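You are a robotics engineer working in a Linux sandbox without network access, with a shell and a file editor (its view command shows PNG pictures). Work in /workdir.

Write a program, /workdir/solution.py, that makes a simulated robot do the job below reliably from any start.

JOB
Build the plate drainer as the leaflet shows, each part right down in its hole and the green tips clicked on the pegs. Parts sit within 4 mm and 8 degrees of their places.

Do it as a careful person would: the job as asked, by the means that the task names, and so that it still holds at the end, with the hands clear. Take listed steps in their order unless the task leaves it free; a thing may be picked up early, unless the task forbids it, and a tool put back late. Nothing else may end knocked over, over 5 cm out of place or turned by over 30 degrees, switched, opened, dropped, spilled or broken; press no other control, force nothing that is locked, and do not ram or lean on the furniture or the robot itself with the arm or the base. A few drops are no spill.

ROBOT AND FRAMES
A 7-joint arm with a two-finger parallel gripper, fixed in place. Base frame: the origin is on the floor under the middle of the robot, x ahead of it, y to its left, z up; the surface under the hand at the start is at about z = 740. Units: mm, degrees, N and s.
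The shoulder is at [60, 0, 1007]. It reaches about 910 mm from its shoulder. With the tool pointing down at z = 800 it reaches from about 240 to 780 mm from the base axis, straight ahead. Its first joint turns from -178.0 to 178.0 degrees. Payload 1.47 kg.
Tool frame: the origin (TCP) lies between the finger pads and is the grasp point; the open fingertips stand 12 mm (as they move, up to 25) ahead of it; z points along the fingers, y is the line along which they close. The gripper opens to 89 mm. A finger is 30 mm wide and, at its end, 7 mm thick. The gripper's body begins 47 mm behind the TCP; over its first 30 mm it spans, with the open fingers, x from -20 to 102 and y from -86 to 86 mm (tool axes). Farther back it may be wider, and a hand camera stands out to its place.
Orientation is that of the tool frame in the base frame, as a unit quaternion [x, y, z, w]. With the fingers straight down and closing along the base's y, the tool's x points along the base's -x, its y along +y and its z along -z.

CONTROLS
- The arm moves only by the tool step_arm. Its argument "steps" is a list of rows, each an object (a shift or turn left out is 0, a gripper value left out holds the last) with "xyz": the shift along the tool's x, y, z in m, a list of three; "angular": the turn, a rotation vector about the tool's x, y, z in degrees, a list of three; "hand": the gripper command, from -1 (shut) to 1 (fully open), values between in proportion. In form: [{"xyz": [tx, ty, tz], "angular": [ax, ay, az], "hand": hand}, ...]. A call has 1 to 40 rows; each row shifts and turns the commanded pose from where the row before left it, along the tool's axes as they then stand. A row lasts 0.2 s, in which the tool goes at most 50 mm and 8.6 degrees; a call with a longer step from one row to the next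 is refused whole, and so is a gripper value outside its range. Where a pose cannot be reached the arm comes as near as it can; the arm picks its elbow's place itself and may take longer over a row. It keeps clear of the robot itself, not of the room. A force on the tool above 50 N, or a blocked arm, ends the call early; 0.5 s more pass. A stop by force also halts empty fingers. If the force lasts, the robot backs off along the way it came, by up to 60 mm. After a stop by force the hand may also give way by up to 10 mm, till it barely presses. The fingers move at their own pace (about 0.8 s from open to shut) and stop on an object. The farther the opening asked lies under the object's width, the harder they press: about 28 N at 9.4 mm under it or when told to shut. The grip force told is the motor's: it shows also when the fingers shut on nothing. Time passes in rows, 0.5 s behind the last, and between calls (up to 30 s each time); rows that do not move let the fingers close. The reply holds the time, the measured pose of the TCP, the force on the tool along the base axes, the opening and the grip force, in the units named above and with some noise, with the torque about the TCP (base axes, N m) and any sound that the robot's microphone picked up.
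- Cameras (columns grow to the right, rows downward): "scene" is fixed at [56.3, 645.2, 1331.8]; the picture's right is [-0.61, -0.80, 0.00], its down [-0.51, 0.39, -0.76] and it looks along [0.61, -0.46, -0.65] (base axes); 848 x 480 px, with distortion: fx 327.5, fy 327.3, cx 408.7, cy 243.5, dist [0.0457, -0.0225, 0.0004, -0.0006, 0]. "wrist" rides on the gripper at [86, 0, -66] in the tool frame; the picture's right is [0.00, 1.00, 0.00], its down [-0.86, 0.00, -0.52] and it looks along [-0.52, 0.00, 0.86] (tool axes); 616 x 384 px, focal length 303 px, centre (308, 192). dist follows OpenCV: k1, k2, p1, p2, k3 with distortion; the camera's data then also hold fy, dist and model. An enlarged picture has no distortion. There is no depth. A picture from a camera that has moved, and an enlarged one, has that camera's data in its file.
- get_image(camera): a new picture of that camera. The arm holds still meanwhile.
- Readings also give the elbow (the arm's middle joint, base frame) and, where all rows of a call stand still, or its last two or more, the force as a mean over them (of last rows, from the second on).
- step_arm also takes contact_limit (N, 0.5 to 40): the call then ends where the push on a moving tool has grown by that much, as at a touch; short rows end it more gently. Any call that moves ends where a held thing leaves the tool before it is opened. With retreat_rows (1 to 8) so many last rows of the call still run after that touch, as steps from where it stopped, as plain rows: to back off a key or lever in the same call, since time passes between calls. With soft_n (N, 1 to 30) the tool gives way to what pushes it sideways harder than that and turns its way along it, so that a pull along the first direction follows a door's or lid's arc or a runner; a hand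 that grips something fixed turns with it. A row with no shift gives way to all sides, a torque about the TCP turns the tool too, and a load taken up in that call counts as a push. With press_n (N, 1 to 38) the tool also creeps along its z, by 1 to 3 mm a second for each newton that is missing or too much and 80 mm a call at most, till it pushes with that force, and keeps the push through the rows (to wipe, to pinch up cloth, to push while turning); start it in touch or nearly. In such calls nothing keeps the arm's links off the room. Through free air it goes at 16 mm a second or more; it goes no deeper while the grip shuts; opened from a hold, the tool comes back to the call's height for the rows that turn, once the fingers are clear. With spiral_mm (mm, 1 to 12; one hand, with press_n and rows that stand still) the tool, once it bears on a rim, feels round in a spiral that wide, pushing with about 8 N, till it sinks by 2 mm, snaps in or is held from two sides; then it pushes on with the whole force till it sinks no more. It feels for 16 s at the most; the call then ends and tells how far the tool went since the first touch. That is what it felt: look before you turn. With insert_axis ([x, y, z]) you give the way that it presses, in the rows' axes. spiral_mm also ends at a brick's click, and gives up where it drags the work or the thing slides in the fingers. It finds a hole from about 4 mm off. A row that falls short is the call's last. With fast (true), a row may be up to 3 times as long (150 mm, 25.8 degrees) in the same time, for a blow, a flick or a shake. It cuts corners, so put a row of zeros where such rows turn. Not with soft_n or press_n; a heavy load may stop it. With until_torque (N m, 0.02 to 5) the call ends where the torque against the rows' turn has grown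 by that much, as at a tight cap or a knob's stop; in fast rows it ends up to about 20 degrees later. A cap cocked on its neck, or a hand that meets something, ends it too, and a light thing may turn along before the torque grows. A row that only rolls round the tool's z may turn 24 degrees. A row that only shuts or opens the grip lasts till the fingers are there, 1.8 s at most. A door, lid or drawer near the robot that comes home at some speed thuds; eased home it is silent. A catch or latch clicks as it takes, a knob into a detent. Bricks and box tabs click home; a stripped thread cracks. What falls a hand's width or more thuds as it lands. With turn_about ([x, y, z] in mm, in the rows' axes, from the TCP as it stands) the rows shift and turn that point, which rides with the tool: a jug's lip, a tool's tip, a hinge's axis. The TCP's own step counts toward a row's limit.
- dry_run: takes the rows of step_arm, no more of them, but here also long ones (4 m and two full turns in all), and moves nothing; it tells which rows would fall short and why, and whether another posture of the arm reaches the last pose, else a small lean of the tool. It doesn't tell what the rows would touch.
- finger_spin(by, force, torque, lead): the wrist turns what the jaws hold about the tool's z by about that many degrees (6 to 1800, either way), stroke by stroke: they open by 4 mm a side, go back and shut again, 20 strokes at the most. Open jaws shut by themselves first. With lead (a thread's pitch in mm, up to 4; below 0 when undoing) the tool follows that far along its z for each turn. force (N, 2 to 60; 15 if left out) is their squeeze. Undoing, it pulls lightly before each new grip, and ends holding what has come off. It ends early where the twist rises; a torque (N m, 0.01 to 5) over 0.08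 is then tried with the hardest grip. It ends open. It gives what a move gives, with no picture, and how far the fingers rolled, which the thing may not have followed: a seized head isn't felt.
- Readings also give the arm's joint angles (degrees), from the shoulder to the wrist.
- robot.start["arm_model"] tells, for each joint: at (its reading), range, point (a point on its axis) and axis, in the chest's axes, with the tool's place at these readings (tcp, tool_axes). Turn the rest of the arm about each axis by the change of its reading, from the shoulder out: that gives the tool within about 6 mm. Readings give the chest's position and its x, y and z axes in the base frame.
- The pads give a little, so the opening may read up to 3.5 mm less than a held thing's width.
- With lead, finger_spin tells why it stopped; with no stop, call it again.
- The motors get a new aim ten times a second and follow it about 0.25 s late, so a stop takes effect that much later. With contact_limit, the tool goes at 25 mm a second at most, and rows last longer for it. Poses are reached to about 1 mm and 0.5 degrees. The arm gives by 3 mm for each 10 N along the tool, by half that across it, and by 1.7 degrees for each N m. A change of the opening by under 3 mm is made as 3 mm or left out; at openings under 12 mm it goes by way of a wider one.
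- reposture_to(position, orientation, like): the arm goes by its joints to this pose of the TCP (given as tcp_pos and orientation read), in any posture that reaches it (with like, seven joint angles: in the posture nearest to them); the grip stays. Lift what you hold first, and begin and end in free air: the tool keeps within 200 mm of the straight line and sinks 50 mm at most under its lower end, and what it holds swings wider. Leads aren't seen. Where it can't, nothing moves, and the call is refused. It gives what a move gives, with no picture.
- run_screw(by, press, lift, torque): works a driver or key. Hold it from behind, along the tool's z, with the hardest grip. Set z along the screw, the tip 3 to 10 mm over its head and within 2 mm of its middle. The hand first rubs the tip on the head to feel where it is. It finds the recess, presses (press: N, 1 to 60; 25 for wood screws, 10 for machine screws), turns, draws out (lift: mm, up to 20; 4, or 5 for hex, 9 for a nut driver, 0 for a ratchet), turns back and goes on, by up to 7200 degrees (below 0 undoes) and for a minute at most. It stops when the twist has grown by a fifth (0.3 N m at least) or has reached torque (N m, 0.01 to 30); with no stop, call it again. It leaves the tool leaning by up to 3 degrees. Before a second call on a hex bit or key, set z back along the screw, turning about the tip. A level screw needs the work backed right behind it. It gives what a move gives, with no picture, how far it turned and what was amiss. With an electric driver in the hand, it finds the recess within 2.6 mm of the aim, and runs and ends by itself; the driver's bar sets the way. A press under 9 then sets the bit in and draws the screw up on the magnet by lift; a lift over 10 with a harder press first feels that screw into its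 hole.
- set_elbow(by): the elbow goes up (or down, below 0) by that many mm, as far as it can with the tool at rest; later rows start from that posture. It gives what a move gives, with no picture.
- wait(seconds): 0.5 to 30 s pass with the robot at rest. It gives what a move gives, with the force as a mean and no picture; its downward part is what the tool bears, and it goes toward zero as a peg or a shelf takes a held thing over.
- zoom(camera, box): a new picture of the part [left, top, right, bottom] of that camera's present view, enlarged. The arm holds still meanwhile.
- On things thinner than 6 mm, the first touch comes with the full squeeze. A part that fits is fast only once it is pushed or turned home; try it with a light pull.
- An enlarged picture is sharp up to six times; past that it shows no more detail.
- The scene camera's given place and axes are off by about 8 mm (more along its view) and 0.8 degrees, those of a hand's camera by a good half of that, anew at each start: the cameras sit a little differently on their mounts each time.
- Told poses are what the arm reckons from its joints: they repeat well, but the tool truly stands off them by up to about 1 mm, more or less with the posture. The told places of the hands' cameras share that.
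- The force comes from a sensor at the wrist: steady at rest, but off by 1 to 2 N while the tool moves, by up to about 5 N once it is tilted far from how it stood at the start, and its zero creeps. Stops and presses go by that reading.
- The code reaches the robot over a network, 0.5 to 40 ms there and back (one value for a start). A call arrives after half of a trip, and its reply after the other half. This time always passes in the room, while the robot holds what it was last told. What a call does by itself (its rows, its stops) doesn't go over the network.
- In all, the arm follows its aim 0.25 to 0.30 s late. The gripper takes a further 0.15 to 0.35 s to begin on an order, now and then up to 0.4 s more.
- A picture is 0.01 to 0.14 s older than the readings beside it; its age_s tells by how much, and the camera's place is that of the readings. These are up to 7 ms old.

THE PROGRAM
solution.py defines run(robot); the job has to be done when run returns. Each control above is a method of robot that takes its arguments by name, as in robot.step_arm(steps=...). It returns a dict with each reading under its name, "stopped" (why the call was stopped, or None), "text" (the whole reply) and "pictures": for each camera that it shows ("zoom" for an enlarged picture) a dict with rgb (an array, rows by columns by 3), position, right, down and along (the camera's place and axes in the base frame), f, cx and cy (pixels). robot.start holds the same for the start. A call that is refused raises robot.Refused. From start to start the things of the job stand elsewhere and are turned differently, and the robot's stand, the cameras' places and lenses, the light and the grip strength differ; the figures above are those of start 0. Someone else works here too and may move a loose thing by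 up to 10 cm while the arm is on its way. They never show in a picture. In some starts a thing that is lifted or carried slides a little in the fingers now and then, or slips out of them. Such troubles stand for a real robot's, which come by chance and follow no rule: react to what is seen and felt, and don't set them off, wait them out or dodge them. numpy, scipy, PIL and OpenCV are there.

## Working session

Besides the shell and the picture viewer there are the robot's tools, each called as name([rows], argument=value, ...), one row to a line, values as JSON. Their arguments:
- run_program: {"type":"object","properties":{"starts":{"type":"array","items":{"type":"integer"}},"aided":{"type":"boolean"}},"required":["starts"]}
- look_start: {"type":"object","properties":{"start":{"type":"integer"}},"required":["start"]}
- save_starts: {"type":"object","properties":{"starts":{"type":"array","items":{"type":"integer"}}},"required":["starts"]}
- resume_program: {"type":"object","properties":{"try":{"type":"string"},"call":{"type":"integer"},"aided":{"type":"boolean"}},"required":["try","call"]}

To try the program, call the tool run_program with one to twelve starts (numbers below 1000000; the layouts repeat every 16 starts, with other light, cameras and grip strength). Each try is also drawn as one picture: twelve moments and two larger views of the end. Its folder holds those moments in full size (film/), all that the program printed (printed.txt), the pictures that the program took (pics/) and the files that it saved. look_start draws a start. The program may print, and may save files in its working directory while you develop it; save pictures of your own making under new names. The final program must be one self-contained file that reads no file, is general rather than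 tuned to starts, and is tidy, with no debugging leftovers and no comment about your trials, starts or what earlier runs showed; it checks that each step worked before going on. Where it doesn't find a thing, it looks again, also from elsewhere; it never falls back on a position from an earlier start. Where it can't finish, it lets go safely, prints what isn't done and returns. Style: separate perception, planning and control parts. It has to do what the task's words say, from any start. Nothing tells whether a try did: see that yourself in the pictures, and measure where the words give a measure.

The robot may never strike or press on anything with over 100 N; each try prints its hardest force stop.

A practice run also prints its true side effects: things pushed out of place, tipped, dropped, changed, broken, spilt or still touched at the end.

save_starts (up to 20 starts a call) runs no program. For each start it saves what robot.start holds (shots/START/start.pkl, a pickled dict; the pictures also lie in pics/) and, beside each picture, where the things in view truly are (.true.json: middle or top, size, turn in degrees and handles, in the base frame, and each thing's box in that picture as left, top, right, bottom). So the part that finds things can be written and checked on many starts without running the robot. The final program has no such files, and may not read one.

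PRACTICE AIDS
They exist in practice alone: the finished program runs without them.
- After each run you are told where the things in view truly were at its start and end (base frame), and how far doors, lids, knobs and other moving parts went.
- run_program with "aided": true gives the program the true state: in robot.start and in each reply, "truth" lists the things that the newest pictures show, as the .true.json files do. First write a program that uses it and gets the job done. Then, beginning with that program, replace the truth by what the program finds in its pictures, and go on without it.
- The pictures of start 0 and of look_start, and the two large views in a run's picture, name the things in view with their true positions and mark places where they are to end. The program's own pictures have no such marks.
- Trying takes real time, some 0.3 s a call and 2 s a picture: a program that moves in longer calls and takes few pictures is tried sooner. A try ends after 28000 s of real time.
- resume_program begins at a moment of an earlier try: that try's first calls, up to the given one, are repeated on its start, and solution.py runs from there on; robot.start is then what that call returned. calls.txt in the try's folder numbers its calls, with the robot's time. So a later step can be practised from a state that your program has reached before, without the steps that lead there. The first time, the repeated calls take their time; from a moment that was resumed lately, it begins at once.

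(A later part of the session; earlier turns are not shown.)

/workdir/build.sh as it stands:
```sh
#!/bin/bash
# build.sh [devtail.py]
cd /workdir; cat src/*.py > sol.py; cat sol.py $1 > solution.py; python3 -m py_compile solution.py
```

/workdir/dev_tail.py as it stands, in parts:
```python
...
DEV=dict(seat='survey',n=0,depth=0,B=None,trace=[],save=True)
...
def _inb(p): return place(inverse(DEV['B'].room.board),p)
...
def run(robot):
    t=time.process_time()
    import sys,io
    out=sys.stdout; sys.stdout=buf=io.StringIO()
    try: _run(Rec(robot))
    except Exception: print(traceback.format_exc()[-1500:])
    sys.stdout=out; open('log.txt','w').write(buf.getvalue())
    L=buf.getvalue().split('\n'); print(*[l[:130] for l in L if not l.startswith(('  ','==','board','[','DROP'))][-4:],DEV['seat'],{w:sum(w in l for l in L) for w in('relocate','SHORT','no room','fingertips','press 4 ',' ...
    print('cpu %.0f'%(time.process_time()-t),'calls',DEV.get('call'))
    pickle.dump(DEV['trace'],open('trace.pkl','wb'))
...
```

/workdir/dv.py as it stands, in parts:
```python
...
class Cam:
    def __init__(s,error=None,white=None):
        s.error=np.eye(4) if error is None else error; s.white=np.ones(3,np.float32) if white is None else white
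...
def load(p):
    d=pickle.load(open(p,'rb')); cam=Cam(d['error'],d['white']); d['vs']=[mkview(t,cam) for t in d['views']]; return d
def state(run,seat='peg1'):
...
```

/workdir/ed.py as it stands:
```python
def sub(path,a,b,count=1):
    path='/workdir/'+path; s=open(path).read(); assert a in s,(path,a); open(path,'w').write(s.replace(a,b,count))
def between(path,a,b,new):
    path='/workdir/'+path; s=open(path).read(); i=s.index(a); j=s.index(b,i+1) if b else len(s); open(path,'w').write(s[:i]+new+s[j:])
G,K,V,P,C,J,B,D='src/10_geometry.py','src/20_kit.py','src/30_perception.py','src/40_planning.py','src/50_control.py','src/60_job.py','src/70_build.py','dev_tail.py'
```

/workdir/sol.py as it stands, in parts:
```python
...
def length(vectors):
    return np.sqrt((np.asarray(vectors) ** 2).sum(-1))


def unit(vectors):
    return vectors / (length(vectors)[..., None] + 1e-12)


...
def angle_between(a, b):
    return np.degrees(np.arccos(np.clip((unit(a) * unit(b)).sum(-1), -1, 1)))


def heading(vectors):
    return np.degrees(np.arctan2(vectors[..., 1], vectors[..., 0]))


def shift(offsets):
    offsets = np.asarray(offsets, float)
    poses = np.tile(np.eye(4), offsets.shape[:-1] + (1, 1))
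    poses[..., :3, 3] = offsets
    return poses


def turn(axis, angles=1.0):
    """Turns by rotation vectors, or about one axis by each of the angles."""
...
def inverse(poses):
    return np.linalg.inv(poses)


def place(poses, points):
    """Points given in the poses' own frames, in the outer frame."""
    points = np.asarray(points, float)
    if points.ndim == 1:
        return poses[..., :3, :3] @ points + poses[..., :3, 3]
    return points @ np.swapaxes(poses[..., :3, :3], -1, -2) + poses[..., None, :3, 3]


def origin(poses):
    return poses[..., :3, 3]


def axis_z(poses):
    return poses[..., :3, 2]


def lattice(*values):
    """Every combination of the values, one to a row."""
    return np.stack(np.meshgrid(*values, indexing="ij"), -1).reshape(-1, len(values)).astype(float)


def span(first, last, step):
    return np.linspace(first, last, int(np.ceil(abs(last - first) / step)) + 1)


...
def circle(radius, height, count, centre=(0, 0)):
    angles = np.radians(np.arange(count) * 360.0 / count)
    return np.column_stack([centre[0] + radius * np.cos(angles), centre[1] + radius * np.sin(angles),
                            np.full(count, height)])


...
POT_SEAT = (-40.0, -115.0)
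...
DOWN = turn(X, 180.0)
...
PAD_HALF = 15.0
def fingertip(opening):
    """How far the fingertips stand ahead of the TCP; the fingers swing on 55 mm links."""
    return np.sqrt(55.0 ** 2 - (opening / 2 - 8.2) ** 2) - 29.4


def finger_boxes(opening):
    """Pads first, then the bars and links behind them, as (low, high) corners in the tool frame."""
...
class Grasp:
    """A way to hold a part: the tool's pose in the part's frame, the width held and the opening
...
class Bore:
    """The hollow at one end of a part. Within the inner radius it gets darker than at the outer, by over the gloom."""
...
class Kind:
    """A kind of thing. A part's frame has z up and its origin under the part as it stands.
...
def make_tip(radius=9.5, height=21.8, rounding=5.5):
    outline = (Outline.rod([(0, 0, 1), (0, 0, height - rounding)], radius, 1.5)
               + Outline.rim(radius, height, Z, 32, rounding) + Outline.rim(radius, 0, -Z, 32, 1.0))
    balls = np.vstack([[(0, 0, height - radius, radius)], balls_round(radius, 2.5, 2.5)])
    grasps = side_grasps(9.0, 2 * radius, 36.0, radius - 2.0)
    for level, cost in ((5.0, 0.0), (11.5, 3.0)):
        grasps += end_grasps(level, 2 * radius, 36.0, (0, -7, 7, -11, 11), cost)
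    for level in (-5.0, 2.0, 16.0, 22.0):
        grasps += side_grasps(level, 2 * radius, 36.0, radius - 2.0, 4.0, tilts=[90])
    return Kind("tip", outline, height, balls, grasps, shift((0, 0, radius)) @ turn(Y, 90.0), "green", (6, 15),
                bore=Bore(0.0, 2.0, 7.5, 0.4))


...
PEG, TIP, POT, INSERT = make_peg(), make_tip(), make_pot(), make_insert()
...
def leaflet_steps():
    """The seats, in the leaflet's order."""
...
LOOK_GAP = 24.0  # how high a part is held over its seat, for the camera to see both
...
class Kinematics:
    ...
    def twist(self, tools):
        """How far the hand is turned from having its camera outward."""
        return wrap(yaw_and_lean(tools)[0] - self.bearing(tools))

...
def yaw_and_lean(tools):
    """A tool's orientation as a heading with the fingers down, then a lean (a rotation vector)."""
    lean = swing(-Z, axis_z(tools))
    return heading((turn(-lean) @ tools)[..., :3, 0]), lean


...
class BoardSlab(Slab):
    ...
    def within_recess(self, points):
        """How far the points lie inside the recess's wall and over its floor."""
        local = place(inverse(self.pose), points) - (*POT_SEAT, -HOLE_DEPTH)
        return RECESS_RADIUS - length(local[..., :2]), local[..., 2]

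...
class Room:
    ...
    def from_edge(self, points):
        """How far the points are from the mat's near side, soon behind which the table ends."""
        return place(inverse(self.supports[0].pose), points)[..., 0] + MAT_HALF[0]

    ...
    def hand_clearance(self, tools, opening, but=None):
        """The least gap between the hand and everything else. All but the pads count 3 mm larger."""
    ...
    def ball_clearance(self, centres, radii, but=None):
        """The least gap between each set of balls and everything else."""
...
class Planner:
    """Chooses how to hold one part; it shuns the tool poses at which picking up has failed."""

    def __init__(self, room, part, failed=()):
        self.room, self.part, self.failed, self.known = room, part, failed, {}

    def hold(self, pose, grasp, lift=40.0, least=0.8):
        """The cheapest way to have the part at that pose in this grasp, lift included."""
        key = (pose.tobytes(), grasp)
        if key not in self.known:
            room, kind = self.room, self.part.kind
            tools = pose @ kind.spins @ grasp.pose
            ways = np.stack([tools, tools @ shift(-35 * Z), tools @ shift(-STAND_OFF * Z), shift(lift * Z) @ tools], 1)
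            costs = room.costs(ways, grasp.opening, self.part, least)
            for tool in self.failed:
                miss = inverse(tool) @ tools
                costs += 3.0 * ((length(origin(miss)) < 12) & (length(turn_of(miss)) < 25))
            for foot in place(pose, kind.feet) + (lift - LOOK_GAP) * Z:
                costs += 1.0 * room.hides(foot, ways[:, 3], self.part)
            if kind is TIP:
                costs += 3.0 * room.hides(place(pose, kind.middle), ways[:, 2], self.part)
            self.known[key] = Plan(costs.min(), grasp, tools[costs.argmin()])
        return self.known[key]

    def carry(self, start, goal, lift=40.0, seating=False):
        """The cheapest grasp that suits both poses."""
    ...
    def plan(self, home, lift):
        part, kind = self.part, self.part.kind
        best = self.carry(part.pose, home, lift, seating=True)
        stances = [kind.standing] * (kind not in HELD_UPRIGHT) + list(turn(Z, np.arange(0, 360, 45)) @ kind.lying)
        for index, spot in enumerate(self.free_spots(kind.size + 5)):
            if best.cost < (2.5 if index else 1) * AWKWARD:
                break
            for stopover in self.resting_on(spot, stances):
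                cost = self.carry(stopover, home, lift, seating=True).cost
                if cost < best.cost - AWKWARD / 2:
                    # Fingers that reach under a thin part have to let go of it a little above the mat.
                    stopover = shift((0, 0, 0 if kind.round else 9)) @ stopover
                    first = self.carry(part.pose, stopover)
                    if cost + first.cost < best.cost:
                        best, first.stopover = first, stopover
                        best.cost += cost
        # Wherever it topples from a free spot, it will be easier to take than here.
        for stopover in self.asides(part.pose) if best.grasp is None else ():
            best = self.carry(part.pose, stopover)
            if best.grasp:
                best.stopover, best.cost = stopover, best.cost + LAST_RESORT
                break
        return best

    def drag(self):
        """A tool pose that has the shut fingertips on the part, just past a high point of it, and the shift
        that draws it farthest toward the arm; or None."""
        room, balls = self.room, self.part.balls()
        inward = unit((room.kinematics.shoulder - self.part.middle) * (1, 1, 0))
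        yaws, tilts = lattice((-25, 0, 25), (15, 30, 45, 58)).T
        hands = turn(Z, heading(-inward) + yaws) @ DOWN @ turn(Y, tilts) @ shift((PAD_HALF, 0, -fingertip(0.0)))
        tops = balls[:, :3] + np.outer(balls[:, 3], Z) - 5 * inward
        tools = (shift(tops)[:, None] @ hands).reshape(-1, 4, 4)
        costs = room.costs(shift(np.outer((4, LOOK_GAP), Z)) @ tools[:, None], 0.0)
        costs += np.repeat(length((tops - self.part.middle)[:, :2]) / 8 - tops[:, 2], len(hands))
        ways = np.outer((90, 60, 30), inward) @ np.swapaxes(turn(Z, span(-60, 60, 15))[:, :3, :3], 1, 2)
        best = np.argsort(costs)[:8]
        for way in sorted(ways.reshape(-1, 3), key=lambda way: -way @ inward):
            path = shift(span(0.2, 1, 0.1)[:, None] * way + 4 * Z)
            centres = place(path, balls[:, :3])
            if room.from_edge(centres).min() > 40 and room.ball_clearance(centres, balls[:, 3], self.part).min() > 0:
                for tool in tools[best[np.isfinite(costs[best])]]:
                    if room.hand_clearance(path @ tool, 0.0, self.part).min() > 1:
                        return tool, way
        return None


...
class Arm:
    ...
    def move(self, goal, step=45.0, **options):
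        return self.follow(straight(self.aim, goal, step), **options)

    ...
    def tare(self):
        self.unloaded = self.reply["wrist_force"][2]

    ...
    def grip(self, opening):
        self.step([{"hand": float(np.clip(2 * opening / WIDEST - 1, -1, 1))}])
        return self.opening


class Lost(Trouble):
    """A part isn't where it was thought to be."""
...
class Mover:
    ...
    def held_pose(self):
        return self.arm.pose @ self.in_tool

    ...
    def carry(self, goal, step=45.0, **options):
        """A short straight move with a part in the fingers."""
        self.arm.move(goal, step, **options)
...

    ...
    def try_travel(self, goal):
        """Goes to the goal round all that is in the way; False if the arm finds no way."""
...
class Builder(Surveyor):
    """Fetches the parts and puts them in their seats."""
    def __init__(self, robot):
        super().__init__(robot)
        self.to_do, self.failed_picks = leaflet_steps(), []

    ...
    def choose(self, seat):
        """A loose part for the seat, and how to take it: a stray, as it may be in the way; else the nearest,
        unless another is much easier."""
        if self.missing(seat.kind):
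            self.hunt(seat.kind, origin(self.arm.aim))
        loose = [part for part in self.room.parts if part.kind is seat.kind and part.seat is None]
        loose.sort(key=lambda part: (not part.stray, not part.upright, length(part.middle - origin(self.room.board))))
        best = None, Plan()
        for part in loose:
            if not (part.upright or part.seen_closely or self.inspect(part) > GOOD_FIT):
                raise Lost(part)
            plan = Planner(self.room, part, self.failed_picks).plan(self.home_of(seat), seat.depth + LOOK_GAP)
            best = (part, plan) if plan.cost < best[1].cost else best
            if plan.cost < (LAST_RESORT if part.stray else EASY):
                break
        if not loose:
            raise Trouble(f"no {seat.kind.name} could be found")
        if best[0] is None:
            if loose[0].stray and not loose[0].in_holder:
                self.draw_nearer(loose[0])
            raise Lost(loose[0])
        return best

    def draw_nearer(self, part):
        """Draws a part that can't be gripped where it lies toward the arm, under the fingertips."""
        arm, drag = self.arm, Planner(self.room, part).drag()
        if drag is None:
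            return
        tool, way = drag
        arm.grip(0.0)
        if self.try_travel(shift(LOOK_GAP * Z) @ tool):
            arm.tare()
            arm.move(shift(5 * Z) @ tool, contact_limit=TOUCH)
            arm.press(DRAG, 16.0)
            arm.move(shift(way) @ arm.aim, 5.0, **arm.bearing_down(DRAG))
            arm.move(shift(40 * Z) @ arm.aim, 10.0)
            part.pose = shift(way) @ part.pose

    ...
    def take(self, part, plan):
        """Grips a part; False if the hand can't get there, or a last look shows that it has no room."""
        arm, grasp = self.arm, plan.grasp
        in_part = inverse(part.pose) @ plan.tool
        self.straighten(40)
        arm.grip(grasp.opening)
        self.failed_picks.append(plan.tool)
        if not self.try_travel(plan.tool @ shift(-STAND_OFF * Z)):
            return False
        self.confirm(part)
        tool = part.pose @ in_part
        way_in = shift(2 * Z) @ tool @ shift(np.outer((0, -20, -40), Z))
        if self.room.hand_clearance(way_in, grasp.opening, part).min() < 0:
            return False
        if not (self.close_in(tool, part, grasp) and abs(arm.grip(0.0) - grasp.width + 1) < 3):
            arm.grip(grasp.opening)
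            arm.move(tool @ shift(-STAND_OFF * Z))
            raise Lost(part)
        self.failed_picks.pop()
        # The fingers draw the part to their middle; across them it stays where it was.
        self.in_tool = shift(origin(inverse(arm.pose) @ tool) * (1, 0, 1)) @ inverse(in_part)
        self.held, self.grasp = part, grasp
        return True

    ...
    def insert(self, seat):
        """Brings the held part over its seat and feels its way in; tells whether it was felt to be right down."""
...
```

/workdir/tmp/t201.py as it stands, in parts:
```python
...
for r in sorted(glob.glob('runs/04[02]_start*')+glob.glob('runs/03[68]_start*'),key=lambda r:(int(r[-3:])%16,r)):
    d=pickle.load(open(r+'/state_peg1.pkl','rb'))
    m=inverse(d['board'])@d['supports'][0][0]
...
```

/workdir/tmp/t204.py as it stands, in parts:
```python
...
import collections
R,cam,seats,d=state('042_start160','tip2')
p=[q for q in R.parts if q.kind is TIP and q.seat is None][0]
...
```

```bash
cd /workdir && cat > tmp/e87.py <<'E'
from ed import *
# grasps that have been tried are shunned, whatever became of them
sub(B,"self.to_do, self.failed_picks = leaflet_steps(), []","self.to_do, self.tried_picks = leaflet_steps(), []")
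sub(B,"        self.failed_picks.pop()\n","")
sub(B,"failed_picks","tried_picks",9)
sub(P,'it shuns the tool poses at which picking up has failed."""','it shuns the tool poses at which picking up has been tried before."""')
sub(P,"def __init__(self, room, part, failed=()):\n        self.room, self.part, self.failed, self.known = room, part, failed, {}","def __init__(self, room, part, tried=()):\n        self.room, self.part, self.tried, self.known = room, part, tried, {}")
sub(P,"for tool in self.failed:","for tool in self.tried:")
sub(B,"abs(arm.grip(0.0) - grasp.width + 1) < 3)","abs(arm.grip(0.0) - grasp.width) < 3.8)")
sub(B,"""        self.tried_picks = []
        for _ in range(10):""","""        self.tried_picks = []
        for _ in range(16):""")
# tips in the recess
sub(K,"""    return Kind("tip", outline, height, balls, grasps, shift((0, 0, radius)) @ turn(Y, 90.0), "green", (6, 15),
                bore=Bore(0.0, 2.0, 7.5, 0.4))
""","""    lying = shift((0, 0, radius)) @ turn(Y, 90.0)
    # Down in the recess, only the ends of the fingers find room, and only to one side of the tip.
    on_side, middle = lying @ shift(-height / 2 * Z), height / 2 * Z
    for stance, width, rod in ((np.eye(4), 2 * radius, Z), (shift(height * Z) @ DOWN, 2 * radius, Z),
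                               (on_side, 2 * radius, Z), (turn(Z, 90.0) @ on_side, height, X)):
        for aside, flip in lattice((0, -7, 7, -13, 13), (0, 180)):
            pose = inverse(stance) @ shift(10.5 * Z) @ DOWN @ turn(Z, flip) @ shift((aside, 0, -fingertip(width)))
            grasps.append(Grasp(pose, width, 36.0, 8.0 + abs(aside) / 5, middle, rod))
    return Kind("tip", outline, height, balls, grasps, lying, "green", (6, 15), bore=Bore(0.0, 2.0, 7.5, 0.4))
""")
between(P,"    def drag(self):",None,'''    def drag_ways(self):
        """Shifts that would make the part easier to take, the best first: to the middle of the recess, if it
        lies in that, else toward the arm."""
        room, middle = self.room, self.part.middle
        if room.supports[1].within_recess(self.part.balls()[:, :3])[0].min() > 0:
            return [(place(room.board, (*POT_SEAT, 0)) - middle) * (1, 1, 0)]
        inward = unit((room.kinematics.shoulder - middle) * (1, 1, 0))
        ways = [place(turn(Z, angle), reach * inward) for angle, reach in lattice(span(-60, 60, 15), (90, 60, 30))]
        return sorted(ways, key=lambda way: -way @ inward)

    def drag(self):
        """A tool pose that has the shut fingertips on the part, just past a high point of it, and the best
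        shift by which they can draw it; or None."""
        room, balls, ways = self.room, self.part.balls(), self.drag_ways()
        yaws, tilts, flips = lattice((-25, 0, 25), (15, 30, 45, 58), (0, 180)).T
        hands = (turn(Z, heading(-ways[0]) + yaws) @ DOWN @ turn(Y, tilts) @ shift((PAD_HALF, 0, -fingertip(0.0)))
                 @ turn(Z, flips))
        tops = balls[:, :3] + np.outer(balls[:, 3], Z) - 5 * unit(ways[0])
        tools = (shift(tops)[:, None] @ hands).reshape(-1, 4, 4)
        costs = room.costs(shift(np.outer((4, LOOK_GAP), Z)) @ tools[:, None], 0.0)
        costs += np.repeat(length((tops - self.part.middle)[:, :2]) / 8 - tops[:, 2], len(hands))
        best = np.argsort(costs)[:8]
        for way in ways:
            path = shift(span(0.2, 1, 0.1)[:, None] * way + 4 * Z)
            centres = place(path, balls[:, :3])
            if room.from_edge(centres).min() > 40 and room.ball_clearance(centres, balls[:, 3], self.part).min() > 0:
                for tool in tools[best[np.isfinite(costs[best])]]:
                    if room.hand_clearance(path @ tool, 0.0, self.part).min() > 1:
                        return tool, way
        return None

''')
sub(B,'''    def draw_nearer(self, part):
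        """Draws a part that can't be gripped where it lies toward the arm, under the fingertips."""''','''    def draw_out(self, part):
        """Draws a part that can't be gripped where it lies to a better place, under the fingertips."""''')
sub(B,"self.draw_nearer(","self.draw_out(")
E
python3 -c "import sys; sys.path.insert(0,'.'); exec(open('tmp/e87.py').read())" && ./build.sh && cat > tmp/t205.py <<'E'
from dv import *
R,cam,seats,d=state('042_start160','tip2')
p=[q for q in R.parts if q.kind is TIP and q.seat is None][0]
s=[x for x in seats if x.name=='tip 2'][0]; home=shift(place(s.host.part.pose,(0,0,PEG.height-12.5)))
print(len(TIP.grasps))
rng=np.random.default_rng(0)
def samples(st,n):
    while n:
        T=shift((*rng.uniform(-20,20,2),0))@turn(Z,rng.uniform(0,360))@st
        pts=place(T,np.r_[circle(9.5,0,16),circle(9.5,16.3,16),circle(4,21.8,8)])
        if 29.3>length(pts[:,:2]).max()>lo: n-=1; yield R.board@shift((-40,-115,-18.5))@T
for lo in (0,28):
    for name,st in (('up',TIP.standing),('inv',TIP.inverted),('lie',TIP.lying)):
        for T in samples(st,2):
            t=time.process_time(); p.pose=T; pl=Planner(R,p); r=pl.plan(home,36.5); t=time.process_time()-t
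            dr=pl.drag()
            print(name,place(inverse(R.board)@T,TIP.middle)[:2]-POT_SEAT,'%.1f'%r.cost,r.grasp and (TIP.grasps.index(r.grasp),r.grasp.opening),r.stopover is not None,'cpu %.0f'%t,dr and (angle_between(axis_z(dr[0]),-Z).round(),R.kinematics.twist(dr[0]).round(),dr[1]),flush=True)
E
time python3 -c "import sys; sys.path.insert(0,'.'); exec(open('tmp/t205.py').read())"
```

```text
228
up [ 5.48 -9.21] 8.4 (112, 25.0) False cpu 17 (np.float64(15.0), np.float64(-61.0), array([-5.48,  9.21,  0.  ]))
up [4.27 9.18] 8.4 (112, 25.0) False cpu 25 (np.float64(15.0), np.float64(58.0), array([-4.27, -9.18,  0.  ]))
inv [-12.97  14.53] inf None False cpu 72 (np.float64(15.0), np.float64(-56.0), array([ 12.97, -14.53,   0.  ]))
inv [-8.01 -3.09] 49.2 (202, 25.0) True cpu 77 (np.float64(15.0), np.float64(18.0), array([8.01, 3.09, 0.  ]))
lie [-15.03   6.82] inf None False cpu 77 (np.float64(15.0), np.float64(-56.0), array([15.03, -6.83,  0.  ]))
lie [ 4.62 -4.65] 18.7 (224, 27.8) True cpu 79 (np.float64(15.0), np.float64(-72.0), array([-4.61,  4.66,  0.  ]))
up [ 15.61 -10.91] inf None False cpu 73 (np.float64(15.0), np.float64(-61.0), array([-15.61,  10.92,   0.  ]))
up [ 15.52 -10.97] inf None False cpu 70 (np.float64(15.0), np.float64(-62.0), array([-15.52,  10.97,   0.  ]))
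inv [18.36 -5.22] inf None False cpu 78 (np.float64(15.0), np.float64(-43.0), array([-18.36,   5.23,   0.  ]))
Still running in the background as job /tmp/bash_jobs.1000/616e3c4a40d9 (pid 15985).
```

```bash
cd /workdir && kill -- -$(cat /tmp/bash_jobs.1000/616e3c4a40d9/pid); cat > tmp/e88.py <<'E'
from ed import *
sub(P,"""        best = self.carry(part.pose, home, lift, seating=True)
        stances""","""        best = self.carry(part.pose, home, lift, seating=True)
        if best.grasp is None and all(np.isinf(self.hold(part.pose, grasp).cost) for grasp in kind.grasps):
            return best
        stances""")
E
python3 -c "import sys; sys.path.insert(0,'.'); exec(open('tmp/e88.py').read())"
cat > tmp/recess.py <<'E'
_lo=Builder.lift_out
def _lo2(s):
    _lo(s)
    if s.held.kind is TIP and DEV['seat'] not in DEV.setdefault('rec',[]):
        DEV['rec'].append(DEV['seat'])
        rng=DEV.setdefault('rng2',np.random.default_rng(int(OPT.get('seed',0))+int(abs(s.room.board[0,3])*1000)))
        for _ in range(30):
            spot=place(s.room.board,(*(POT_SEAT+rng.uniform(-15,15,2)),rng.uniform(10,35)))
            tool=shift(spot-s.held_pose[:3,3])@s.arm.aim
            tool=shift(origin(tool))@turn(rng.normal(0,25,3)*(1,1,0))@shift(-origin(tool))@tool
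            if np.isfinite(s.room.costs(tool[None,None],36.,s.held,6)[0]) and s.try_travel(tool): break
        part,s.held=s.held,None; part.pose=s.arm.pose@s.in_tool
        s.arm.grip(36.); print('DROP',DEV['seat'],_inb(part.middle).round()); s.arm.move(shift(60*Z)@s.arm.aim); raise Lost(part)
Builder.lift_out=_lo2
E
python3 mkdev.py upto=tip4 extra=tmp/recess.py keep=3
```

```text
(no output)
```

run_program(starts=[0,2,6,9], aided=true)

```text
start 0: the program ran to its end; ended at 5664 s after 3271 calls; force stops 0; side effects: none; picture: runs/048_start0/film.png
truly, at the start (base frame, mm): tall plate hoop middle [490.0, 558.0, 804.0], turned -90.0 degrees; tall plate hoop middle [490.0, 492.0, 804.0], turned -90.0 degrees; tall plate hoop middle [490.0, 459.0, 804.0], turned -90.0 degrees; tall plate hoop middle [490.0, 393.0, 804.0], turned -90.0 degrees; low saucer hoop middle [490.0, 522.0, 788.0], turned -90.0 degrees; low saucer hoop middle [490.0, 423.0, 788.0], turned -90.0 degrees; low saucer hoop middle [490.0, 357.0, 788.0], turned -90.0 degrees; glass peg middle [445.0, -80.0, 807.0], turned -90.0 degrees; glass peg middle [445.0, -136.0, 807.0], turned -90.0 degrees; glass peg middle [445.0, -192.0, 807.0], turned -90.0 degrees; glass peg middle [445.0, -248.0, 807.0], turned -90.0 degrees; cutlery pot middle [726.0, -227.0, 768.0], turned 90.0 degrees; pot drain insert middle [565.0, -230.0, 809.0], turned 33.0 degrees; peg tip middle [302.0, -67.0, 751.0], turned -9.0 degrees; peg tip middle [304.0, -163.0, 751.0], turned 109.0 degrees; peg tip middle [368.0, -226.0, 761.0], turned 91.0 degrees
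truly, at the end (base frame, mm): tall plate hoop middle [461.0, 200.0, 812.0], turned -90.0 degrees; tall plate hoop middle [461.0, 230.0, 812.0], turned -90.0 degrees; tall plate hoop middle [461.0, 260.0, 812.0], turned -90.0 degrees; tall plate hoop middle [461.0, 289.0, 812.0], turned -90.0 degrees; low saucer hoop middle [461.0, 110.0, 796.0], turned -90.0 degrees; low saucer hoop middle [461.0, 140.0, 796.0], turned -90.0 degrees; low saucer hoop middle [461.0, 170.0, 796.0], turned 90.0 degrees; glass peg middle [569.0, 265.0, 815.0], turned -53.0 degrees; glass peg middle [569.0, 185.0, 815.0], turned -76.0 degrees; glass peg middle [569.0, 105.0, 815.0], turned -51.0 degrees; glass peg middle [569.0, 25.0, 815.0], turned 175.0 degrees; cutlery pot middle [421.0, -395.0, 787.0], turned 111.0 degrees; pot drain insert middle [565.0, -230.0, 809.0], turned 33.0 degrees; peg tip middle [444.0, 34.0, 767.0], turned 85.0 degrees; peg tip middle [569.0, 265.0, 872.0], turned 174.0 degrees; peg tip middle [478.0, 26.0, 767.0], turned -71.0 degrees
FAILED tip 3 tip 3 could not be put in FAILED pot pot could not be put in The plate drainer is built.  pot {'relocate': 35, 'no room': 1, 'press 4 ': 191, 'press 7 ': 2, 'check q': 46, 'snap': 2, 'DROP': 2, 'FAILED': 2, 'left the': 2}
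cpu 1152 calls 3271

start 2: the program ran to its end; ended at 4826 s after 2828 calls; force stops 0; side effects: none; picture: runs/048_start2/film.png
truly, at the start (base frame, mm): tall plate hoop middle [-13.0, 777.0, 804.0], turned -45.0 degrees; tall plate hoop middle [34.0, 730.0, 804.0], turned -45.0 degrees; tall plate hoop middle [57.0, 707.0, 804.0], turned -45.0 degrees; tall plate hoop middle [104.0, 660.0, 804.0], turned -45.0 degrees; low saucer hoop middle [13.0, 751.0, 788.0], turned -45.0 degrees; low saucer hoop middle [83.0, 681.0, 788.0], turned -45.0 degrees; low saucer hoop middle [129.0, 634.0, 788.0], turned -45.0 degrees; glass peg middle [407.0, 293.0, 807.0], turned -45.0 degrees; glass peg middle [446.0, 254.0, 807.0], turned -45.0 degrees; glass peg middle [486.0, 214.0, 807.0], turned -45.0 degrees; glass peg middle [525.0, 175.0, 807.0], turned -45.0 degrees; cutlery pot middle [634.0, 343.0, 797.0], turned 55.0 degrees; pot drain insert middle [513.0, 387.0, 809.0], turned 32.0 degrees; peg tip middle [271.0, 258.0, 761.0], turned -117.0 degrees; peg tip middle [404.0, 216.0, 761.0], turned 19.0 degrees; peg tip middle [406.0, 74.0, 749.0], turned -42.0 degrees
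truly, at the end (base frame, mm): tall plate hoop middle [220.0, 503.0, 812.0], turned -45.0 degrees; tall plate hoop middle [199.0, 524.0, 812.0], turned -45.0 degrees; tall plate hoop middle [177.0, 545.0, 812.0], turned -45.0 degrees; tall plate hoop middle [156.0, 567.0, 812.0], turned -45.0 degrees; low saucer hoop middle [261.0, 460.0, 796.0], turned 135.0 degrees; low saucer hoop middle [239.0, 483.0, 796.0], turned -45.0 degrees; low saucer hoop middle [283.0, 438.0, 796.0], turned 135.0 degrees; glass peg middle [249.0, 625.0, 815.0], turned 161.0 degrees; glass peg middle [306.0, 568.0, 815.0], turned -65.0 degrees; glass peg middle [362.0, 511.0, 815.0], turned -96.0 degrees; glass peg middle [420.0, 455.0, 815.0], turned -52.0 degrees; cutlery pot middle [609.0, 51.0, 787.0], turned -154.0 degrees; pot drain insert middle [513.0, 387.0, 809.0], turned 32.0 degrees; peg tip middle [314.0, 384.0, 769.0], turned -118.0 degrees; peg tip middle [249.0, 625.0, 872.0], turned -64.0 degrees; peg tip middle [344.0, 405.0, 767.0], turned -44.0 degrees
FAILED tip 3 tip 3 could not be put in FAILED pot pot could not be put in The plate drainer is built.  pot {'relocate': 36, 'SHORT': 3, 'press 4 ': 191, 'press 7 ': 2, 'check q': 26, 'snap': 2, 'DROP': 3, 'FAILED': 2, 'left the': 3}
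cpu 1254 calls 2827

start 6: the program ran to its end; ended at 4847 s after 2927 calls; force stops 0; side effects: none; picture: runs/048_start6/film.png
truly, at the start (base frame, mm): tall plate hoop middle [22.0, 741.0, 804.0], turned -45.0 degrees; tall plate hoop middle [69.0, 695.0, 804.0], turned -45.0 degrees; tall plate hoop middle [92.0, 671.0, 804.0], turned -45.0 degrees; tall plate hoop middle [139.0, 625.0, 804.0], turned -45.0 degrees; low saucer hoop middle [48.0, 716.0, 788.0], turned -45.0 degrees; low saucer hoop middle [118.0, 646.0, 788.0], turned -45.0 degrees; low saucer hoop middle [165.0, 599.0, 788.0], turned -45.0 degrees; glass peg middle [442.0, 258.0, 807.0], turned -45.0 degrees; glass peg middle [482.0, 218.0, 807.0], turned -45.0 degrees; glass peg middle [521.0, 179.0, 807.0], turned -45.0 degrees; glass peg middle [561.0, 139.0, 807.0], turned -45.0 degrees; cutlery pot middle [565.0, 306.0, 797.0], turned -150.0 degrees; pot drain insert middle [696.0, 432.0, 756.0], turned 130.0 degrees; peg tip middle [345.0, 238.0, 761.0], turned -74.0 degrees; peg tip middle [409.0, 126.0, 761.0], turned 70.0 degrees; peg tip middle [495.0, 158.0, 761.0], turned 49.0 degrees
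truly, at the end (base frame, mm): tall plate hoop middle [255.0, 467.0, 812.0], turned -45.0 degrees; tall plate hoop middle [234.0, 488.0, 812.0], turned -45.0 degrees; tall plate hoop middle [212.0, 509.0, 812.0], turned -45.0 degrees; tall plate hoop middle [192.0, 531.0, 812.0], turned -45.0 degrees; low saucer hoop middle [319.0, 403.0, 796.0], turned -45.0 degrees; low saucer hoop middle [297.0, 424.0, 796.0], turned -45.0 degrees; low saucer hoop middle [277.0, 446.0, 796.0], turned 135.0 degrees; glass peg middle [286.0, 589.0, 815.0], turned 152.0 degrees; glass peg middle [342.0, 532.0, 815.0], turned -4.0 degrees; glass peg middle [399.0, 476.0, 815.0], turned -16.0 degrees; glass peg middle [455.0, 420.0, 815.0], turned -20.0 degrees; cutlery pot middle [550.0, 300.0, 797.0], turned 81.0 degrees; pot drain insert middle [696.0, 432.0, 756.0], turned 130.0 degrees; peg tip middle [286.0, 589.0, 872.0], turned 59.0 degrees; peg tip middle [363.0, 358.0, 767.0], turned -114.0 degrees; peg tip middle [342.0, 532.0, 872.0], turned 119.0 degrees
FAILED tip 3 tip 3 could not be put in FAILED pot pot could not be put in The plate drainer is built.  pot {'relocate': 41, 'SHORT': 1, 'press 4 ': 204, 'press 7 ': 3, 'check q': 38, 'snap': 2, 'DROP': 2, 'FAILED': 2}
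cpu 1540 calls 2927

start 9: the program ran to its end; ended at 1457 s after 650 calls; force stops 1, the hardest at 50 N; side effects: none; picture: runs/048_start9/film.png
truly, at the start (base frame, mm): tall plate hoop middle [-13.0, 777.0, 804.0], turned -45.0 degrees; tall plate hoop middle [34.0, 730.0, 804.0], turned -45.0 degrees; tall plate hoop middle [57.0, 707.0, 804.0], turned -45.0 degrees; tall plate hoop middle [104.0, 660.0, 804.0], turned -45.0 degrees; low saucer hoop middle [13.0, 751.0, 788.0], turned -45.0 degrees; low saucer hoop middle [83.0, 681.0, 788.0], turned -45.0 degrees; low saucer hoop middle [129.0, 634.0, 788.0], turned -45.0 degrees; glass peg middle [407.0, 293.0, 807.0], turned -45.0 degrees; glass peg middle [446.0, 254.0, 807.0], turned -45.0 degrees; glass peg middle [486.0, 214.0, 807.0], turned -45.0 degrees; glass peg middle [525.0, 175.0, 807.0], turned -45.0 degrees; cutlery pot middle [527.0, 405.0, 797.0], turned -13.0 degrees; pot drain insert middle [580.0, 290.0, 809.0], turned -45.0 degrees; peg tip middle [274.0, 267.0, 761.0], turned -48.0 degrees; peg tip middle [327.0, 175.0, 751.0], turned 91.0 degrees; peg tip middle [450.0, 200.0, 761.0], turned -139.0 degrees
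truly, at the end (base frame, mm): tall plate hoop middle [-15.0, 779.0, 804.0], turned -45.0 degrees; tall plate hoop middle [31.0, 733.0, 804.0], turned -45.0 degrees; tall plate hoop middle [55.0, 709.0, 804.0], turned -45.0 degrees; tall plate hoop middle [101.0, 663.0, 804.0], turned -45.0 degrees; low saucer hoop middle [13.0, 751.0, 788.0], turned -45.0 degrees; low saucer hoop middle [83.0, 681.0, 788.0], turned -45.0 degrees; low saucer hoop middle [129.0, 634.0, 788.0], turned -45.0 degrees; glass peg middle [250.0, 625.0, 815.0], turned 157.0 degrees; glass peg middle [306.0, 568.0, 815.0], turned 81.0 degrees; glass peg middle [363.0, 511.0, 815.0], turned 40.0 degrees; glass peg middle [419.0, 454.0, 815.0], turned 31.0 degrees; cutlery pot middle [527.0, 405.0, 797.0], turned -13.0 degrees; pot drain insert middle [580.0, 290.0, 809.0], turned -45.0 degrees; peg tip middle [363.0, 511.0, 872.0], turned -75.0 degrees; peg tip middle [250.0, 625.0, 872.0], turned -68.0 degrees; peg tip middle [419.0, 454.0, 871.0], turned 175.0 degrees
The plate drainer is built.  tip 4 {'relocate': 18, 'press 4 ': 4, 'press 7 ': 4, 'check q': 16, 'snap': 4, 'DROP': 4, 'left the': 1}
cpu 1129 calls 650
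```

```bash
cd /workdir && cp tmp/final_046.py solution.py; for s in 0 2 6 9; do echo "#### $s"; python3 - $s <<'E'
import sys,re
t=open(f'runs/048_start{sys.argv[1]}/log.txt').read()
for b in t.split('\n== ')[1:]:
    if b.startswith('tip'):
        L=[re.sub(r' +',' ',l.replace('np.float64','').replace('array','')) for l in b.split('\n') if re.match(r'  (->|plan|drag|confirm|take|no plan|press 7)|   ! take|DROP|FAILED|.*left the|.*force',l)]
        L=[re.sub(r' missing \d| cpu [\d.]+|twist -?\d+ |moved .*|; the commanded.*|from .*','',l)[:80] for l in L]
        print('==',b[:6],len(L)); print('|'.join(L[:26]))
E
done
```

```text
#### 0
== tip 1  21
 plan 2.5 lean 30 grasp 25 stop None| confirm q 0.62 |DROP tip 1 [ -18. -118. 46.]| -> tip [ -56. -104. -6.] 93 ERR [1 0 1] tilt 92/108| plan 18.7 lean 30 grasp 222 stop [-139. -540. -27.]| confirm q 0.68 | take: no room| no plan| plan 2.3 lean 16 grasp 9 stop None| confirm q 0.72 | #140 249.0 ["stopped in row 4: the force on the tool changed by as much as was | ! take Lost('the tip was lost')| -> tip [-197. -308. -25.] 1 ERR [0 0 0] tilt 0/0| plan 4.2 lean 15 grasp 12 stop None| confirm q 0.99 | #161 288.9 ["stopped in row 5: the force on the tool changed by as much as was | ! take Lost('the tip was lost')| -> tip [-196. -308. -25.] 0 ERR [0 0 0] tilt 0/0| plan 5.1 lean 15 grasp 47 stop None| confirm q 0.73 | press 7 #190 
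== tip 2  10
 no plan| plan 0.1 lean 1 grasp 0 stop None| confirm q 0.96 |DROP tip 2 [ -42. -110. 35.]| -> tip [ -23. -120. -8.] 91 ERR [1 0 1] tilt 90/90| no plan| no plan| plan 4.9 lean 62 grasp 26 stop None| confirm q 0.94 | press 7 #251 
== tip 3  56
 no plan| no plan| drag None| -> tip [ -56. -104. -0.] 104 ERR [1 1 7] tilt 104/104| plan 14.9 lean 19 grasp 179 stop [ 52. -228. -17.]| confirm q 0.58 | ! take Lost('the tip was lost')| -> tip [ -51. -106. -5.] 85 ERR [1 0 1] tilt 85/134| no plan| no plan| drag None| -> tip [ -23. -120. -8.] 91 ERR [1 0 1] tilt 90/90| plan 14.9 lean 30 grasp 172 stop None| confirm q 0.71 | #414 893.8 ["stopped in row 3: the force on the tool changed by as much as was | ! take Lost('the tip was lost')| -> tip [ -57. -112. -7.] 94 ERR [1 0 0] tilt 93/104| no plan| no plan| drag None| -> tip [ -57. -112. -7.] 94 ERR [1 0 0] tilt 93/104| no plan| drag (([ -86., -118., 17.]), (30.0), ([17., -3., -0.]))| -> tip [ -58. -112. -8.] 90 ERR [1 0 0] tilt 90/90| no plan| no plan
#### 2
== tip 1  8
 plan 0.8 lean 1 grasp 0 stop None| confirm q 0.94 |DROP tip 1 [ -54. -106. 47.]| -> tip [ -54. -102. -7.] 2 ERR [0 0 1] tilt 1/0| no plan| plan 0.2 lean 0 grasp 0 stop None| confirm q 0.97 | press 7 #159 
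== tip 2  12
 no plan| plan 0.2 lean 0 grasp 0 stop None| confirm q 0.96 |DROP tip 2 [ -22. -124. 49.]| -> tip [ -44. -118. -9.] 89 ERR [19 -4 -1] tilt 89/1| no plan| plan 19.3 lean 30 grasp 225 stop [ -93. -468. -27.]| confirm q 0.72 | no plan| plan 3.4 lean 44 grasp 13 stop None| confirm q 0.95 | press 7 #226 
== tip 3  61
 no plan| plan 6.2 lean 15 grasp 29 stop None| confirm q 0.98 |DROP tip 3 [-30. -94. 25.]| -> tip [ -20. -102. -3.] 90 ERR [1 1 7] tilt 89/90| no plan| no plan| drag (([-80., -80., 11.]), (15.0), ([ 14., -13., -0.]))| -> tip [ -55. -102. -7.] 1 ERR [-1 0 1] tilt 1/0| no plan| no plan| drag (([-78., -81., 18.]), (30.0), ([ 15., -13., -0.]))| -> tip [-57. -99. -7.] 0 ERR [0 0 1] tilt 0/0| no plan| no plan| drag None| -> tip [-57. -99. -7.] 0 ERR [0 0 1] tilt 0/0| no plan| no plan| drag None| -> tip [-57. -99. -7.] 0 ERR [0 0 2] tilt 0/0| no plan| no plan| drag None| -> tip [ -20. -102. -3.] 90 ERR [0 1 7] tilt 89/90| no plan
#### 6
== tip 1  33
 plan 0.0 lean 0 grasp 0 stop None| confirm q 0.97 |DROP tip 1 [ -60. -123. 37.]| -> tip [ -52. -134. -3.] 90 ERR [-1 0 7] tilt 89/90| plan 14.9 lean 30 grasp 119 stop [ -8. -188. -17.]| confirm q 0.58 | ! take Lost('the tip was lost')| -> tip [ -50. -129. -8.] 88 ERR [-1 1 2] tilt 88/90| plan 15.4 lean 30 grasp 173 stop [ -92. -416. -17.]| confirm q 0.91 | ! take Lost('the tip was lost')| -> tip [ -51. -128. -7.] 91 ERR [-2 1 3] tilt 91/90| plan 16.3 lean 30 grasp 118 stop None| confirm q 0.77 | ! take Lost('the tip was lost')| -> tip [ -52. -130. -8.] 90 ERR [-2 -1 2] tilt 90/90| plan 18.4 lean 30 grasp 172 stop [-140. -524. -26.]| confirm q 0.75 | ! take Lost('the tip was lost')| -> tip [ -50. -134. -1.] 90 ERR [-1 1 9] tilt 90/90| plan 12.4 lean 0 grasp 118 stop None| confirm q 0.51 | ! take Lost('the tip was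 lost')| -> tip [ -50. -134. -1.] 90 ERR [-1 0 9] tilt 90/90| plan 14.6 lean 0 grasp 174 stop None| confirm q 0.52 
== tip 2  14
 no plan| plan 0.0 lean 0 grasp 0 stop None| confirm q 0.98 |DROP tip 2 [-27. -90. 35.]| -> tip [ -27. -100. -1.] 91 ERR [0 0 9] tilt 90/90| plan 11.8 lean 1 grasp 118 stop None| confirm q 0.60 | ! take Lost('the tip was lost')| -> tip [-27. -99. -3.] 90 ERR [-1 1 7] tilt 90/90| no plan| no plan| plan 0.1 lean 1 grasp 0 stop None| confirm q 0.98 | press 7 #372 
== tip 3  63
 no plan| no plan| drag (([ -22., -100., 6.]), (15.0), ([-28., -10., -0.]))| -> tip [ -51. -134. -8.] 90 ERR [-1 0 2] tilt 90/90| no plan| drag None| -> tip [-35. -99. -6.] 93 ERR [1 1 4] tilt 93/90| no plan| no plan| drag None| -> tip [ -51. -134. -8.] 90 ERR [-1 0 1] tilt 89/90| no plan| drag None| -> tip [-34. -99. -4.] 94 ERR [1 1 5] tilt 93/90| no plan| no plan| drag (([-36., -77., 20.]), (30.0), ([ -6., -16., 0.]))| -> tip [-43. -98. -9.] 90 ERR [-1 0 1] tilt 90/90| no plan| no plan| drag (([-48., -69., 15.]), (30.0), ([ 3., -17., 0.]))| -> tip [-44. -98. -9.] 89 ERR [-1 0 1] tilt 89/90| no plan| no plan| drag (([-50., -69., 16.]), (30.0), ([ 4., -17., 0.]))| -> tip [-43. -99. -7.] 91 ERR [0 2 2] tilt 90/90
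#### 9
== tip 1  14
 plan 0.6 lean 0 grasp 0 stop None| confirm q 0.96 |DROP tip 1 [ -22. -119. 22.]| -> tip [ -20. -121. -7.] 1 ERR [ 0 -1 0] tilt 0/0| no plan| plan 2.1 lean 15 grasp 9 stop None| confirm q 0.71 | #156 249.1 ["stopped in row 4: the force on the tool changed by as much as was | ! take Lost('the tip was lost')| -> tip [-195. -253. -25.] 1 ERR [-1 -1 0] tilt 1/0| no plan| plan 4.7 lean 15 grasp 18 stop None| confirm q 0.98 | press 7 #185 
== tip 2  10
 no plan| plan 0.2 lean 1 grasp 0 stop None| confirm q 0.95 |DROP tip 2 [ -38. -114. 31.]| -> tip [ -57. -130. -9.] 90 ERR [0 0 1] tilt 89/90| no plan| no plan| plan 0.2 lean 0 grasp 0 stop None| confirm q 0.96 | press 7 #236 
== tip 3  28
 no plan| no plan| drag (([ -15., -122., 3.]), (15.0), ([-20., 6., 0.]))| #247 446.7 ['stopped in row 5: the force on the tool passed its limit at 50 N (| -> tip [ -20. -121. -7.] 1 ERR [-1 0 0] tilt 0/0| no plan| no plan| drag (([ -15., -123., 4.]), (30.0), ([-20., 6., 0.]))| -> tip [ -20. -121. -7.] 1 ERR [-1 0 0] tilt 0/0| no plan| no plan| drag (([ -15., -122., 4.]), (15.0), ([-20., 6., 0.]))| -> tip [ -20. -121. -7.] 1 ERR [-1 -1 0] tilt 1/0| no plan| no plan| drag (([ -15., -123., 4.]), (30.0), ([-20., 6., 0.]))| -> tip [ -20. -122. -7.] 1 ERR [0 0 0] tilt 0/0| no plan| no plan| drag (([ -15., -124., 3.]), (30.0), ([-20., 7., 0.]))| -> tip [ -37. -109. -8.] 88 ERR [-1 0 1] tilt 88/90| plan 19.0 lean 30 grasp 226 stop [ -20. -311. -17.]| confirm q 0.96 |DROP tip 3 [-60. -87. 32.]| -> tip [-60. -85. 10.] 88 ERR [-1 -1 1] tilt 88/90| plan 3.7 lean 43 grasp 14 stop None
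== tip 4  37
 no plan| drag (([ -84., -152., 8.]), (15.0), ([17., 15., 0.]))| -> tip [ -51. -122. -9.] 89 ERR [-1 0 1] tilt 89/90| plan 18.6 lean 30 grasp 204 stop [ -92. -467. -27.]| confirm q 0.94 | ! take Lost('the tip was lost')| -> tip [ -50. -123. -7.] 91 ERR [0 1 2] tilt 91/90| plan 19.5 lean 30 grasp 193 stop [ -92. -467. -27.]| confirm q 0.76 | #460 1007.1 ['stopped in row 1: the held thing left the tool| ! take Lost('the tip was lost')| -> tip [ -56. -130. -9.] 89 ERR [-1 0 1] tilt 89/90| no plan| drag (([ -82., -153., 9.]), (15.0), ([16., 15., 0.]))| -> tip [ -51. -122. -8.] 89 ERR [-1 -1 1] tilt 88/90| no plan| drag (([ -81., -140., 9.]), (15.0), ([11., 7., 0.]))| -> tip [ -46. -119. -9.] 89 ERR [-1 -1 0] tilt 88/90| plan 17.4 lean 1 grasp 210 stop [ -20. -311. -17.]| confirm q 0.98 |DROP tip 4 [ -54. -123. 33.]| -> tip [ -46. -101. -9.] 89 ERR [-1 -1 1] tilt 88/90| plan 17.3 lean 30 grasp 207 stop [ -92. -467. -27.]| confirm q 0.88 | ! take Lost('the tip was lost')| -> tip [-45. -99. -9.] 89 ERR [-1 -1 1] tilt 88/90
```

```bash
cd /workdir && cat > tmp/t206.py <<'E'
from dv import *
for f in sorted(glob.glob('runs/04[278]_*/state_peg1.pkl')):
    d=pickle.load(open(f,'rb')); M=inverse(d['board'])@d['supports'][0][0]
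    log=open(f.replace('state_peg1.pkl','log.txt')).read()
    print(f.split('/')[1],int(f.split('start')[1].split('/')[0])%16,origin(M),'%.2f'%heading(M[:3,0]),'boardz %.1f'%d['board'][2,3],'tilt %.2f'%angle_between(axis_z(d['board']),Z),log.count('changed by as much'))
for run,n0 in (('048_start0',140),('048_start0',161),('048_start9',156)):
    T=pickle.load(open(f'runs/{run}/trace.pkl','rb')); d=pickle.load(open(f'runs/{run}/state_peg1.pkl','rb'))
    for n,seat,k,r in T:
        if n==n0:
            P=shift(r['tcp_pos']); P[:3,:3]=Rotation.from_quat(r['orientation']).as_matrix(); P=inverse(d['board'])@P
            print(run,n,r['wrist_force'],r['width'],origin(P),'\n',P[:3,:3].T)
            b=finger_boxes(r['width'])[:4]
            for lo,hi in b:
                c=place(P,lattice(*zip(lo[:2],hi[:2]),[hi[2]])); print(c.round(1).tolist())
E
python3 -c "import sys; sys.path.insert(0,'.'); exec(open('tmp/t206.py').read())"; grep -n "def find_mat" -A16 src/30_perception.py
```

```text
042_start160 0 [-18.38  -2.22 -25.89] -0.08 boardz 777.9 tilt 0.01 2
042_start161 1 [-19.87   0.58 -26.2 ] 0.01 boardz 776.8 tilt 0.00 0
042_start162 2 [-19.81   0.66 -26.13] 0.01 boardz 777.1 tilt 0.00 0
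042_start163 3 [-18.81  -7.92 -25.95] -0.28 boardz 776.8 tilt 0.01 0
042_start164 4 [-19.76   1.61 -26.12] -0.05 boardz 776.3 tilt 0.00 0
042_start165 5 [-20.11   1.7  -26.17] -0.00 boardz 776.5 tilt 0.00 0
042_start166 6 [-20.25   1.14 -26.16] -0.05 boardz 775.8 tilt 0.00 0
042_start167 7 [-19.73   1.4  -26.14] -0.01 boardz 777.0 tilt 0.00 0
042_start168 8 [-20.24   0.71 -26.14] -0.07 boardz 778.2 tilt 0.01 0
042_start169 9 [-20.01  -1.19 -26.14] 0.02 boardz 775.5 tilt 0.00 0
042_start170 10 [-19.79  -2.06 -26.11] -0.05 boardz 774.7 tilt 0.01 0
042_start171 11 [-19.75   0.27 -26.11] -0.03 boardz 777.1 tilt 0.00 0
047_start184 8 [-19.66   0.75 -26.12] -0.00 boardz 776.7 tilt 0.00 0
047_start185 9 [-19.65  -1.17 -26.06] 0.08 boardz 776.3 tilt 0.00 0
047_start186 10 [-19.95  -1.21 -26.11] 0.02 boardz 777.5 tilt 0.00 0
047_start187 11 [-19.73  -0.23 -26.07] -0.05 boardz 777.1 tilt 0.00 0
047_start188 12 [-20.04   1.25 -26.2 ] 0.02 boardz 777.5 tilt 0.00 0
047_start189 13 [-19.45   1.81 -26.08] 0.06 boardz 776.4 tilt 0.01 2
047_start190 14 [-20.13  -0.19 -26.14] -0.06 boardz 775.7 tilt 0.00 0
047_start191 15 [-19.87   1.01 -26.1 ] -0.05 boardz 776.9 tilt 0.01 0
047_start192 0 [-20.27   0.27 -26.18] -0.00 boardz 775.6 tilt 0.00 0
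047_start193 1 [-20.21   0.58 -26.2 ] -0.01 boardz 777.8 tilt 0.00 0
047_start194 2 [-19.92   0.09 -26.17] -0.01 boardz 776.8 tilt 0.01 0
047_start195 3 [-19.27   0.27 -26.  ] -0.03 boardz 775.5 tilt 0.00 0
048_start0 0 [-19.67  -0.17 -26.12] 0.04 boardz 775.9 tilt 0.01 3
048_start2 2 [-20.2   -0.04 -26.18] -0.05 boardz 777.3 tilt 0.00 0
048_start6 6 [-20.03   3.74 -26.12] -0.03 boardz 776.8 tilt 0.01 0
048_start9 9 [-19.95   1.25 -26.16] 0.04 boardz 776.3 tilt 0.00 1
048_start0 140 [-0.5, 0.0, 1.2] 35.6 [-194.57 -308.71    1.91] 
 [[ 0.96 -0.1  -0.27]
 [-0.1  -0.99  0.  ]
 [-0.27  0.03 -0.96]]
[[-217.4, -324.2, -17.8], [-218.2, -331.2, -17.8], [-188.7, -327.3, -25.9], [-189.5, -334.2, -25.9]]
[[-213.0, -281.9, -17.9], [-213.7, -288.8, -17.9], [-184.3, -284.9, -26.0], [-185.0, -291.9, -26.0]]
[[-209.5, -332.1, -8.8], [-210.3, -339.6, -8.8], [-192.2, -333.9, -13.7], [-193.0, -341.4, -13.7]]
[[-203.5, -275.3, -9.0], [-204.3, -282.8, -9.0], [-186.3, -277.1, -13.8], [-187.0, -284.6, -13.8]]
048_start0 161 [-0.5, 1.2, 1.5] 35.6 [-194.57 -307.61    1.51] 
 [[-0.96 -0.06  0.26]
 [-0.07  1.   -0.01]
 [-0.26 -0.02 -0.97]]
[[-187.8, -289.5, -26.4], [-188.3, -282.5, -26.5], [-216.7, -291.4, -18.6], [-217.1, -284.4, -18.6]]
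[[-184.9, -332.0, -26.1], [-185.4, -325.0, -26.2], [-213.8, -333.9, -18.3], [-214.3, -326.9, -18.3]]
[[-191.2, -282.6, -14.3], [-191.7, -275.2, -14.3], [-208.5, -283.8, -9.6], [-209.0, -276.3, -9.6]]
[[-187.3, -339.6, -13.9], [-187.8, -332.1, -13.9], [-204.7, -340.7, -9.2], [-205.2, -333.3, -9.2]]
048_start9 156 [-0.7, -0.7, 1.1] 35.5 [-193.8  -254.36    1.36] 
 [[ 0.96  0.08 -0.26]
 [ 0.08 -1.   -0.01]
 [-0.26 -0.01 -0.96]]
[[-213.4, -273.6, -18.7], [-212.8, -280.5, -18.7], [-184.5, -271.3, -26.6], [-184.0, -278.2, -26.6]]
[[-216.7, -231.2, -18.4], [-216.1, -238.2, -18.5], [-187.8, -228.9, -26.3], [-187.3, -235.9, -26.4]]
[[-204.2, -279.9, -9.7], [-203.6, -287.4, -9.7], [-186.8, -278.5, -14.4], [-186.3, -286.0, -14.5]]
[[-208.6, -223.1, -9.4], [-208.0, -230.6, -9.4], [-191.3, -221.7, -14.1], [-190.7, -229.2, -14.1]]
601:def find_mat(views, board):
602-    guesses = board @ shift(lattice(span(-64, 64, 8), span(-80, 80, 8), [-BOARD_THICKNESS]))
603-    return best_fit(MAT, views, guesses, 6.0, (10, 10, 0.1, 0.01, 0.01, 1), reaches=(8, 5, 3, 2))
604-
605-
606-def find_leaflet(views, board):
607-    places = lattice(span(130, 270, 14), span(-160, 160, 16), [-BOARD_THICKNESS - 5], span(-110, -70, 5))
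608-    guesses = board @ shift(places[:, :3]) @ turn(Z, places[:, 3]) @ turn(X, LEAFLET_SLOPE)
609-    return best_fit(LEAFLET, views, guesses, 8.0, (12, 12, 1, 1, 1, 5), reaches=(8, 5, 3, 2))
610-
611-
```

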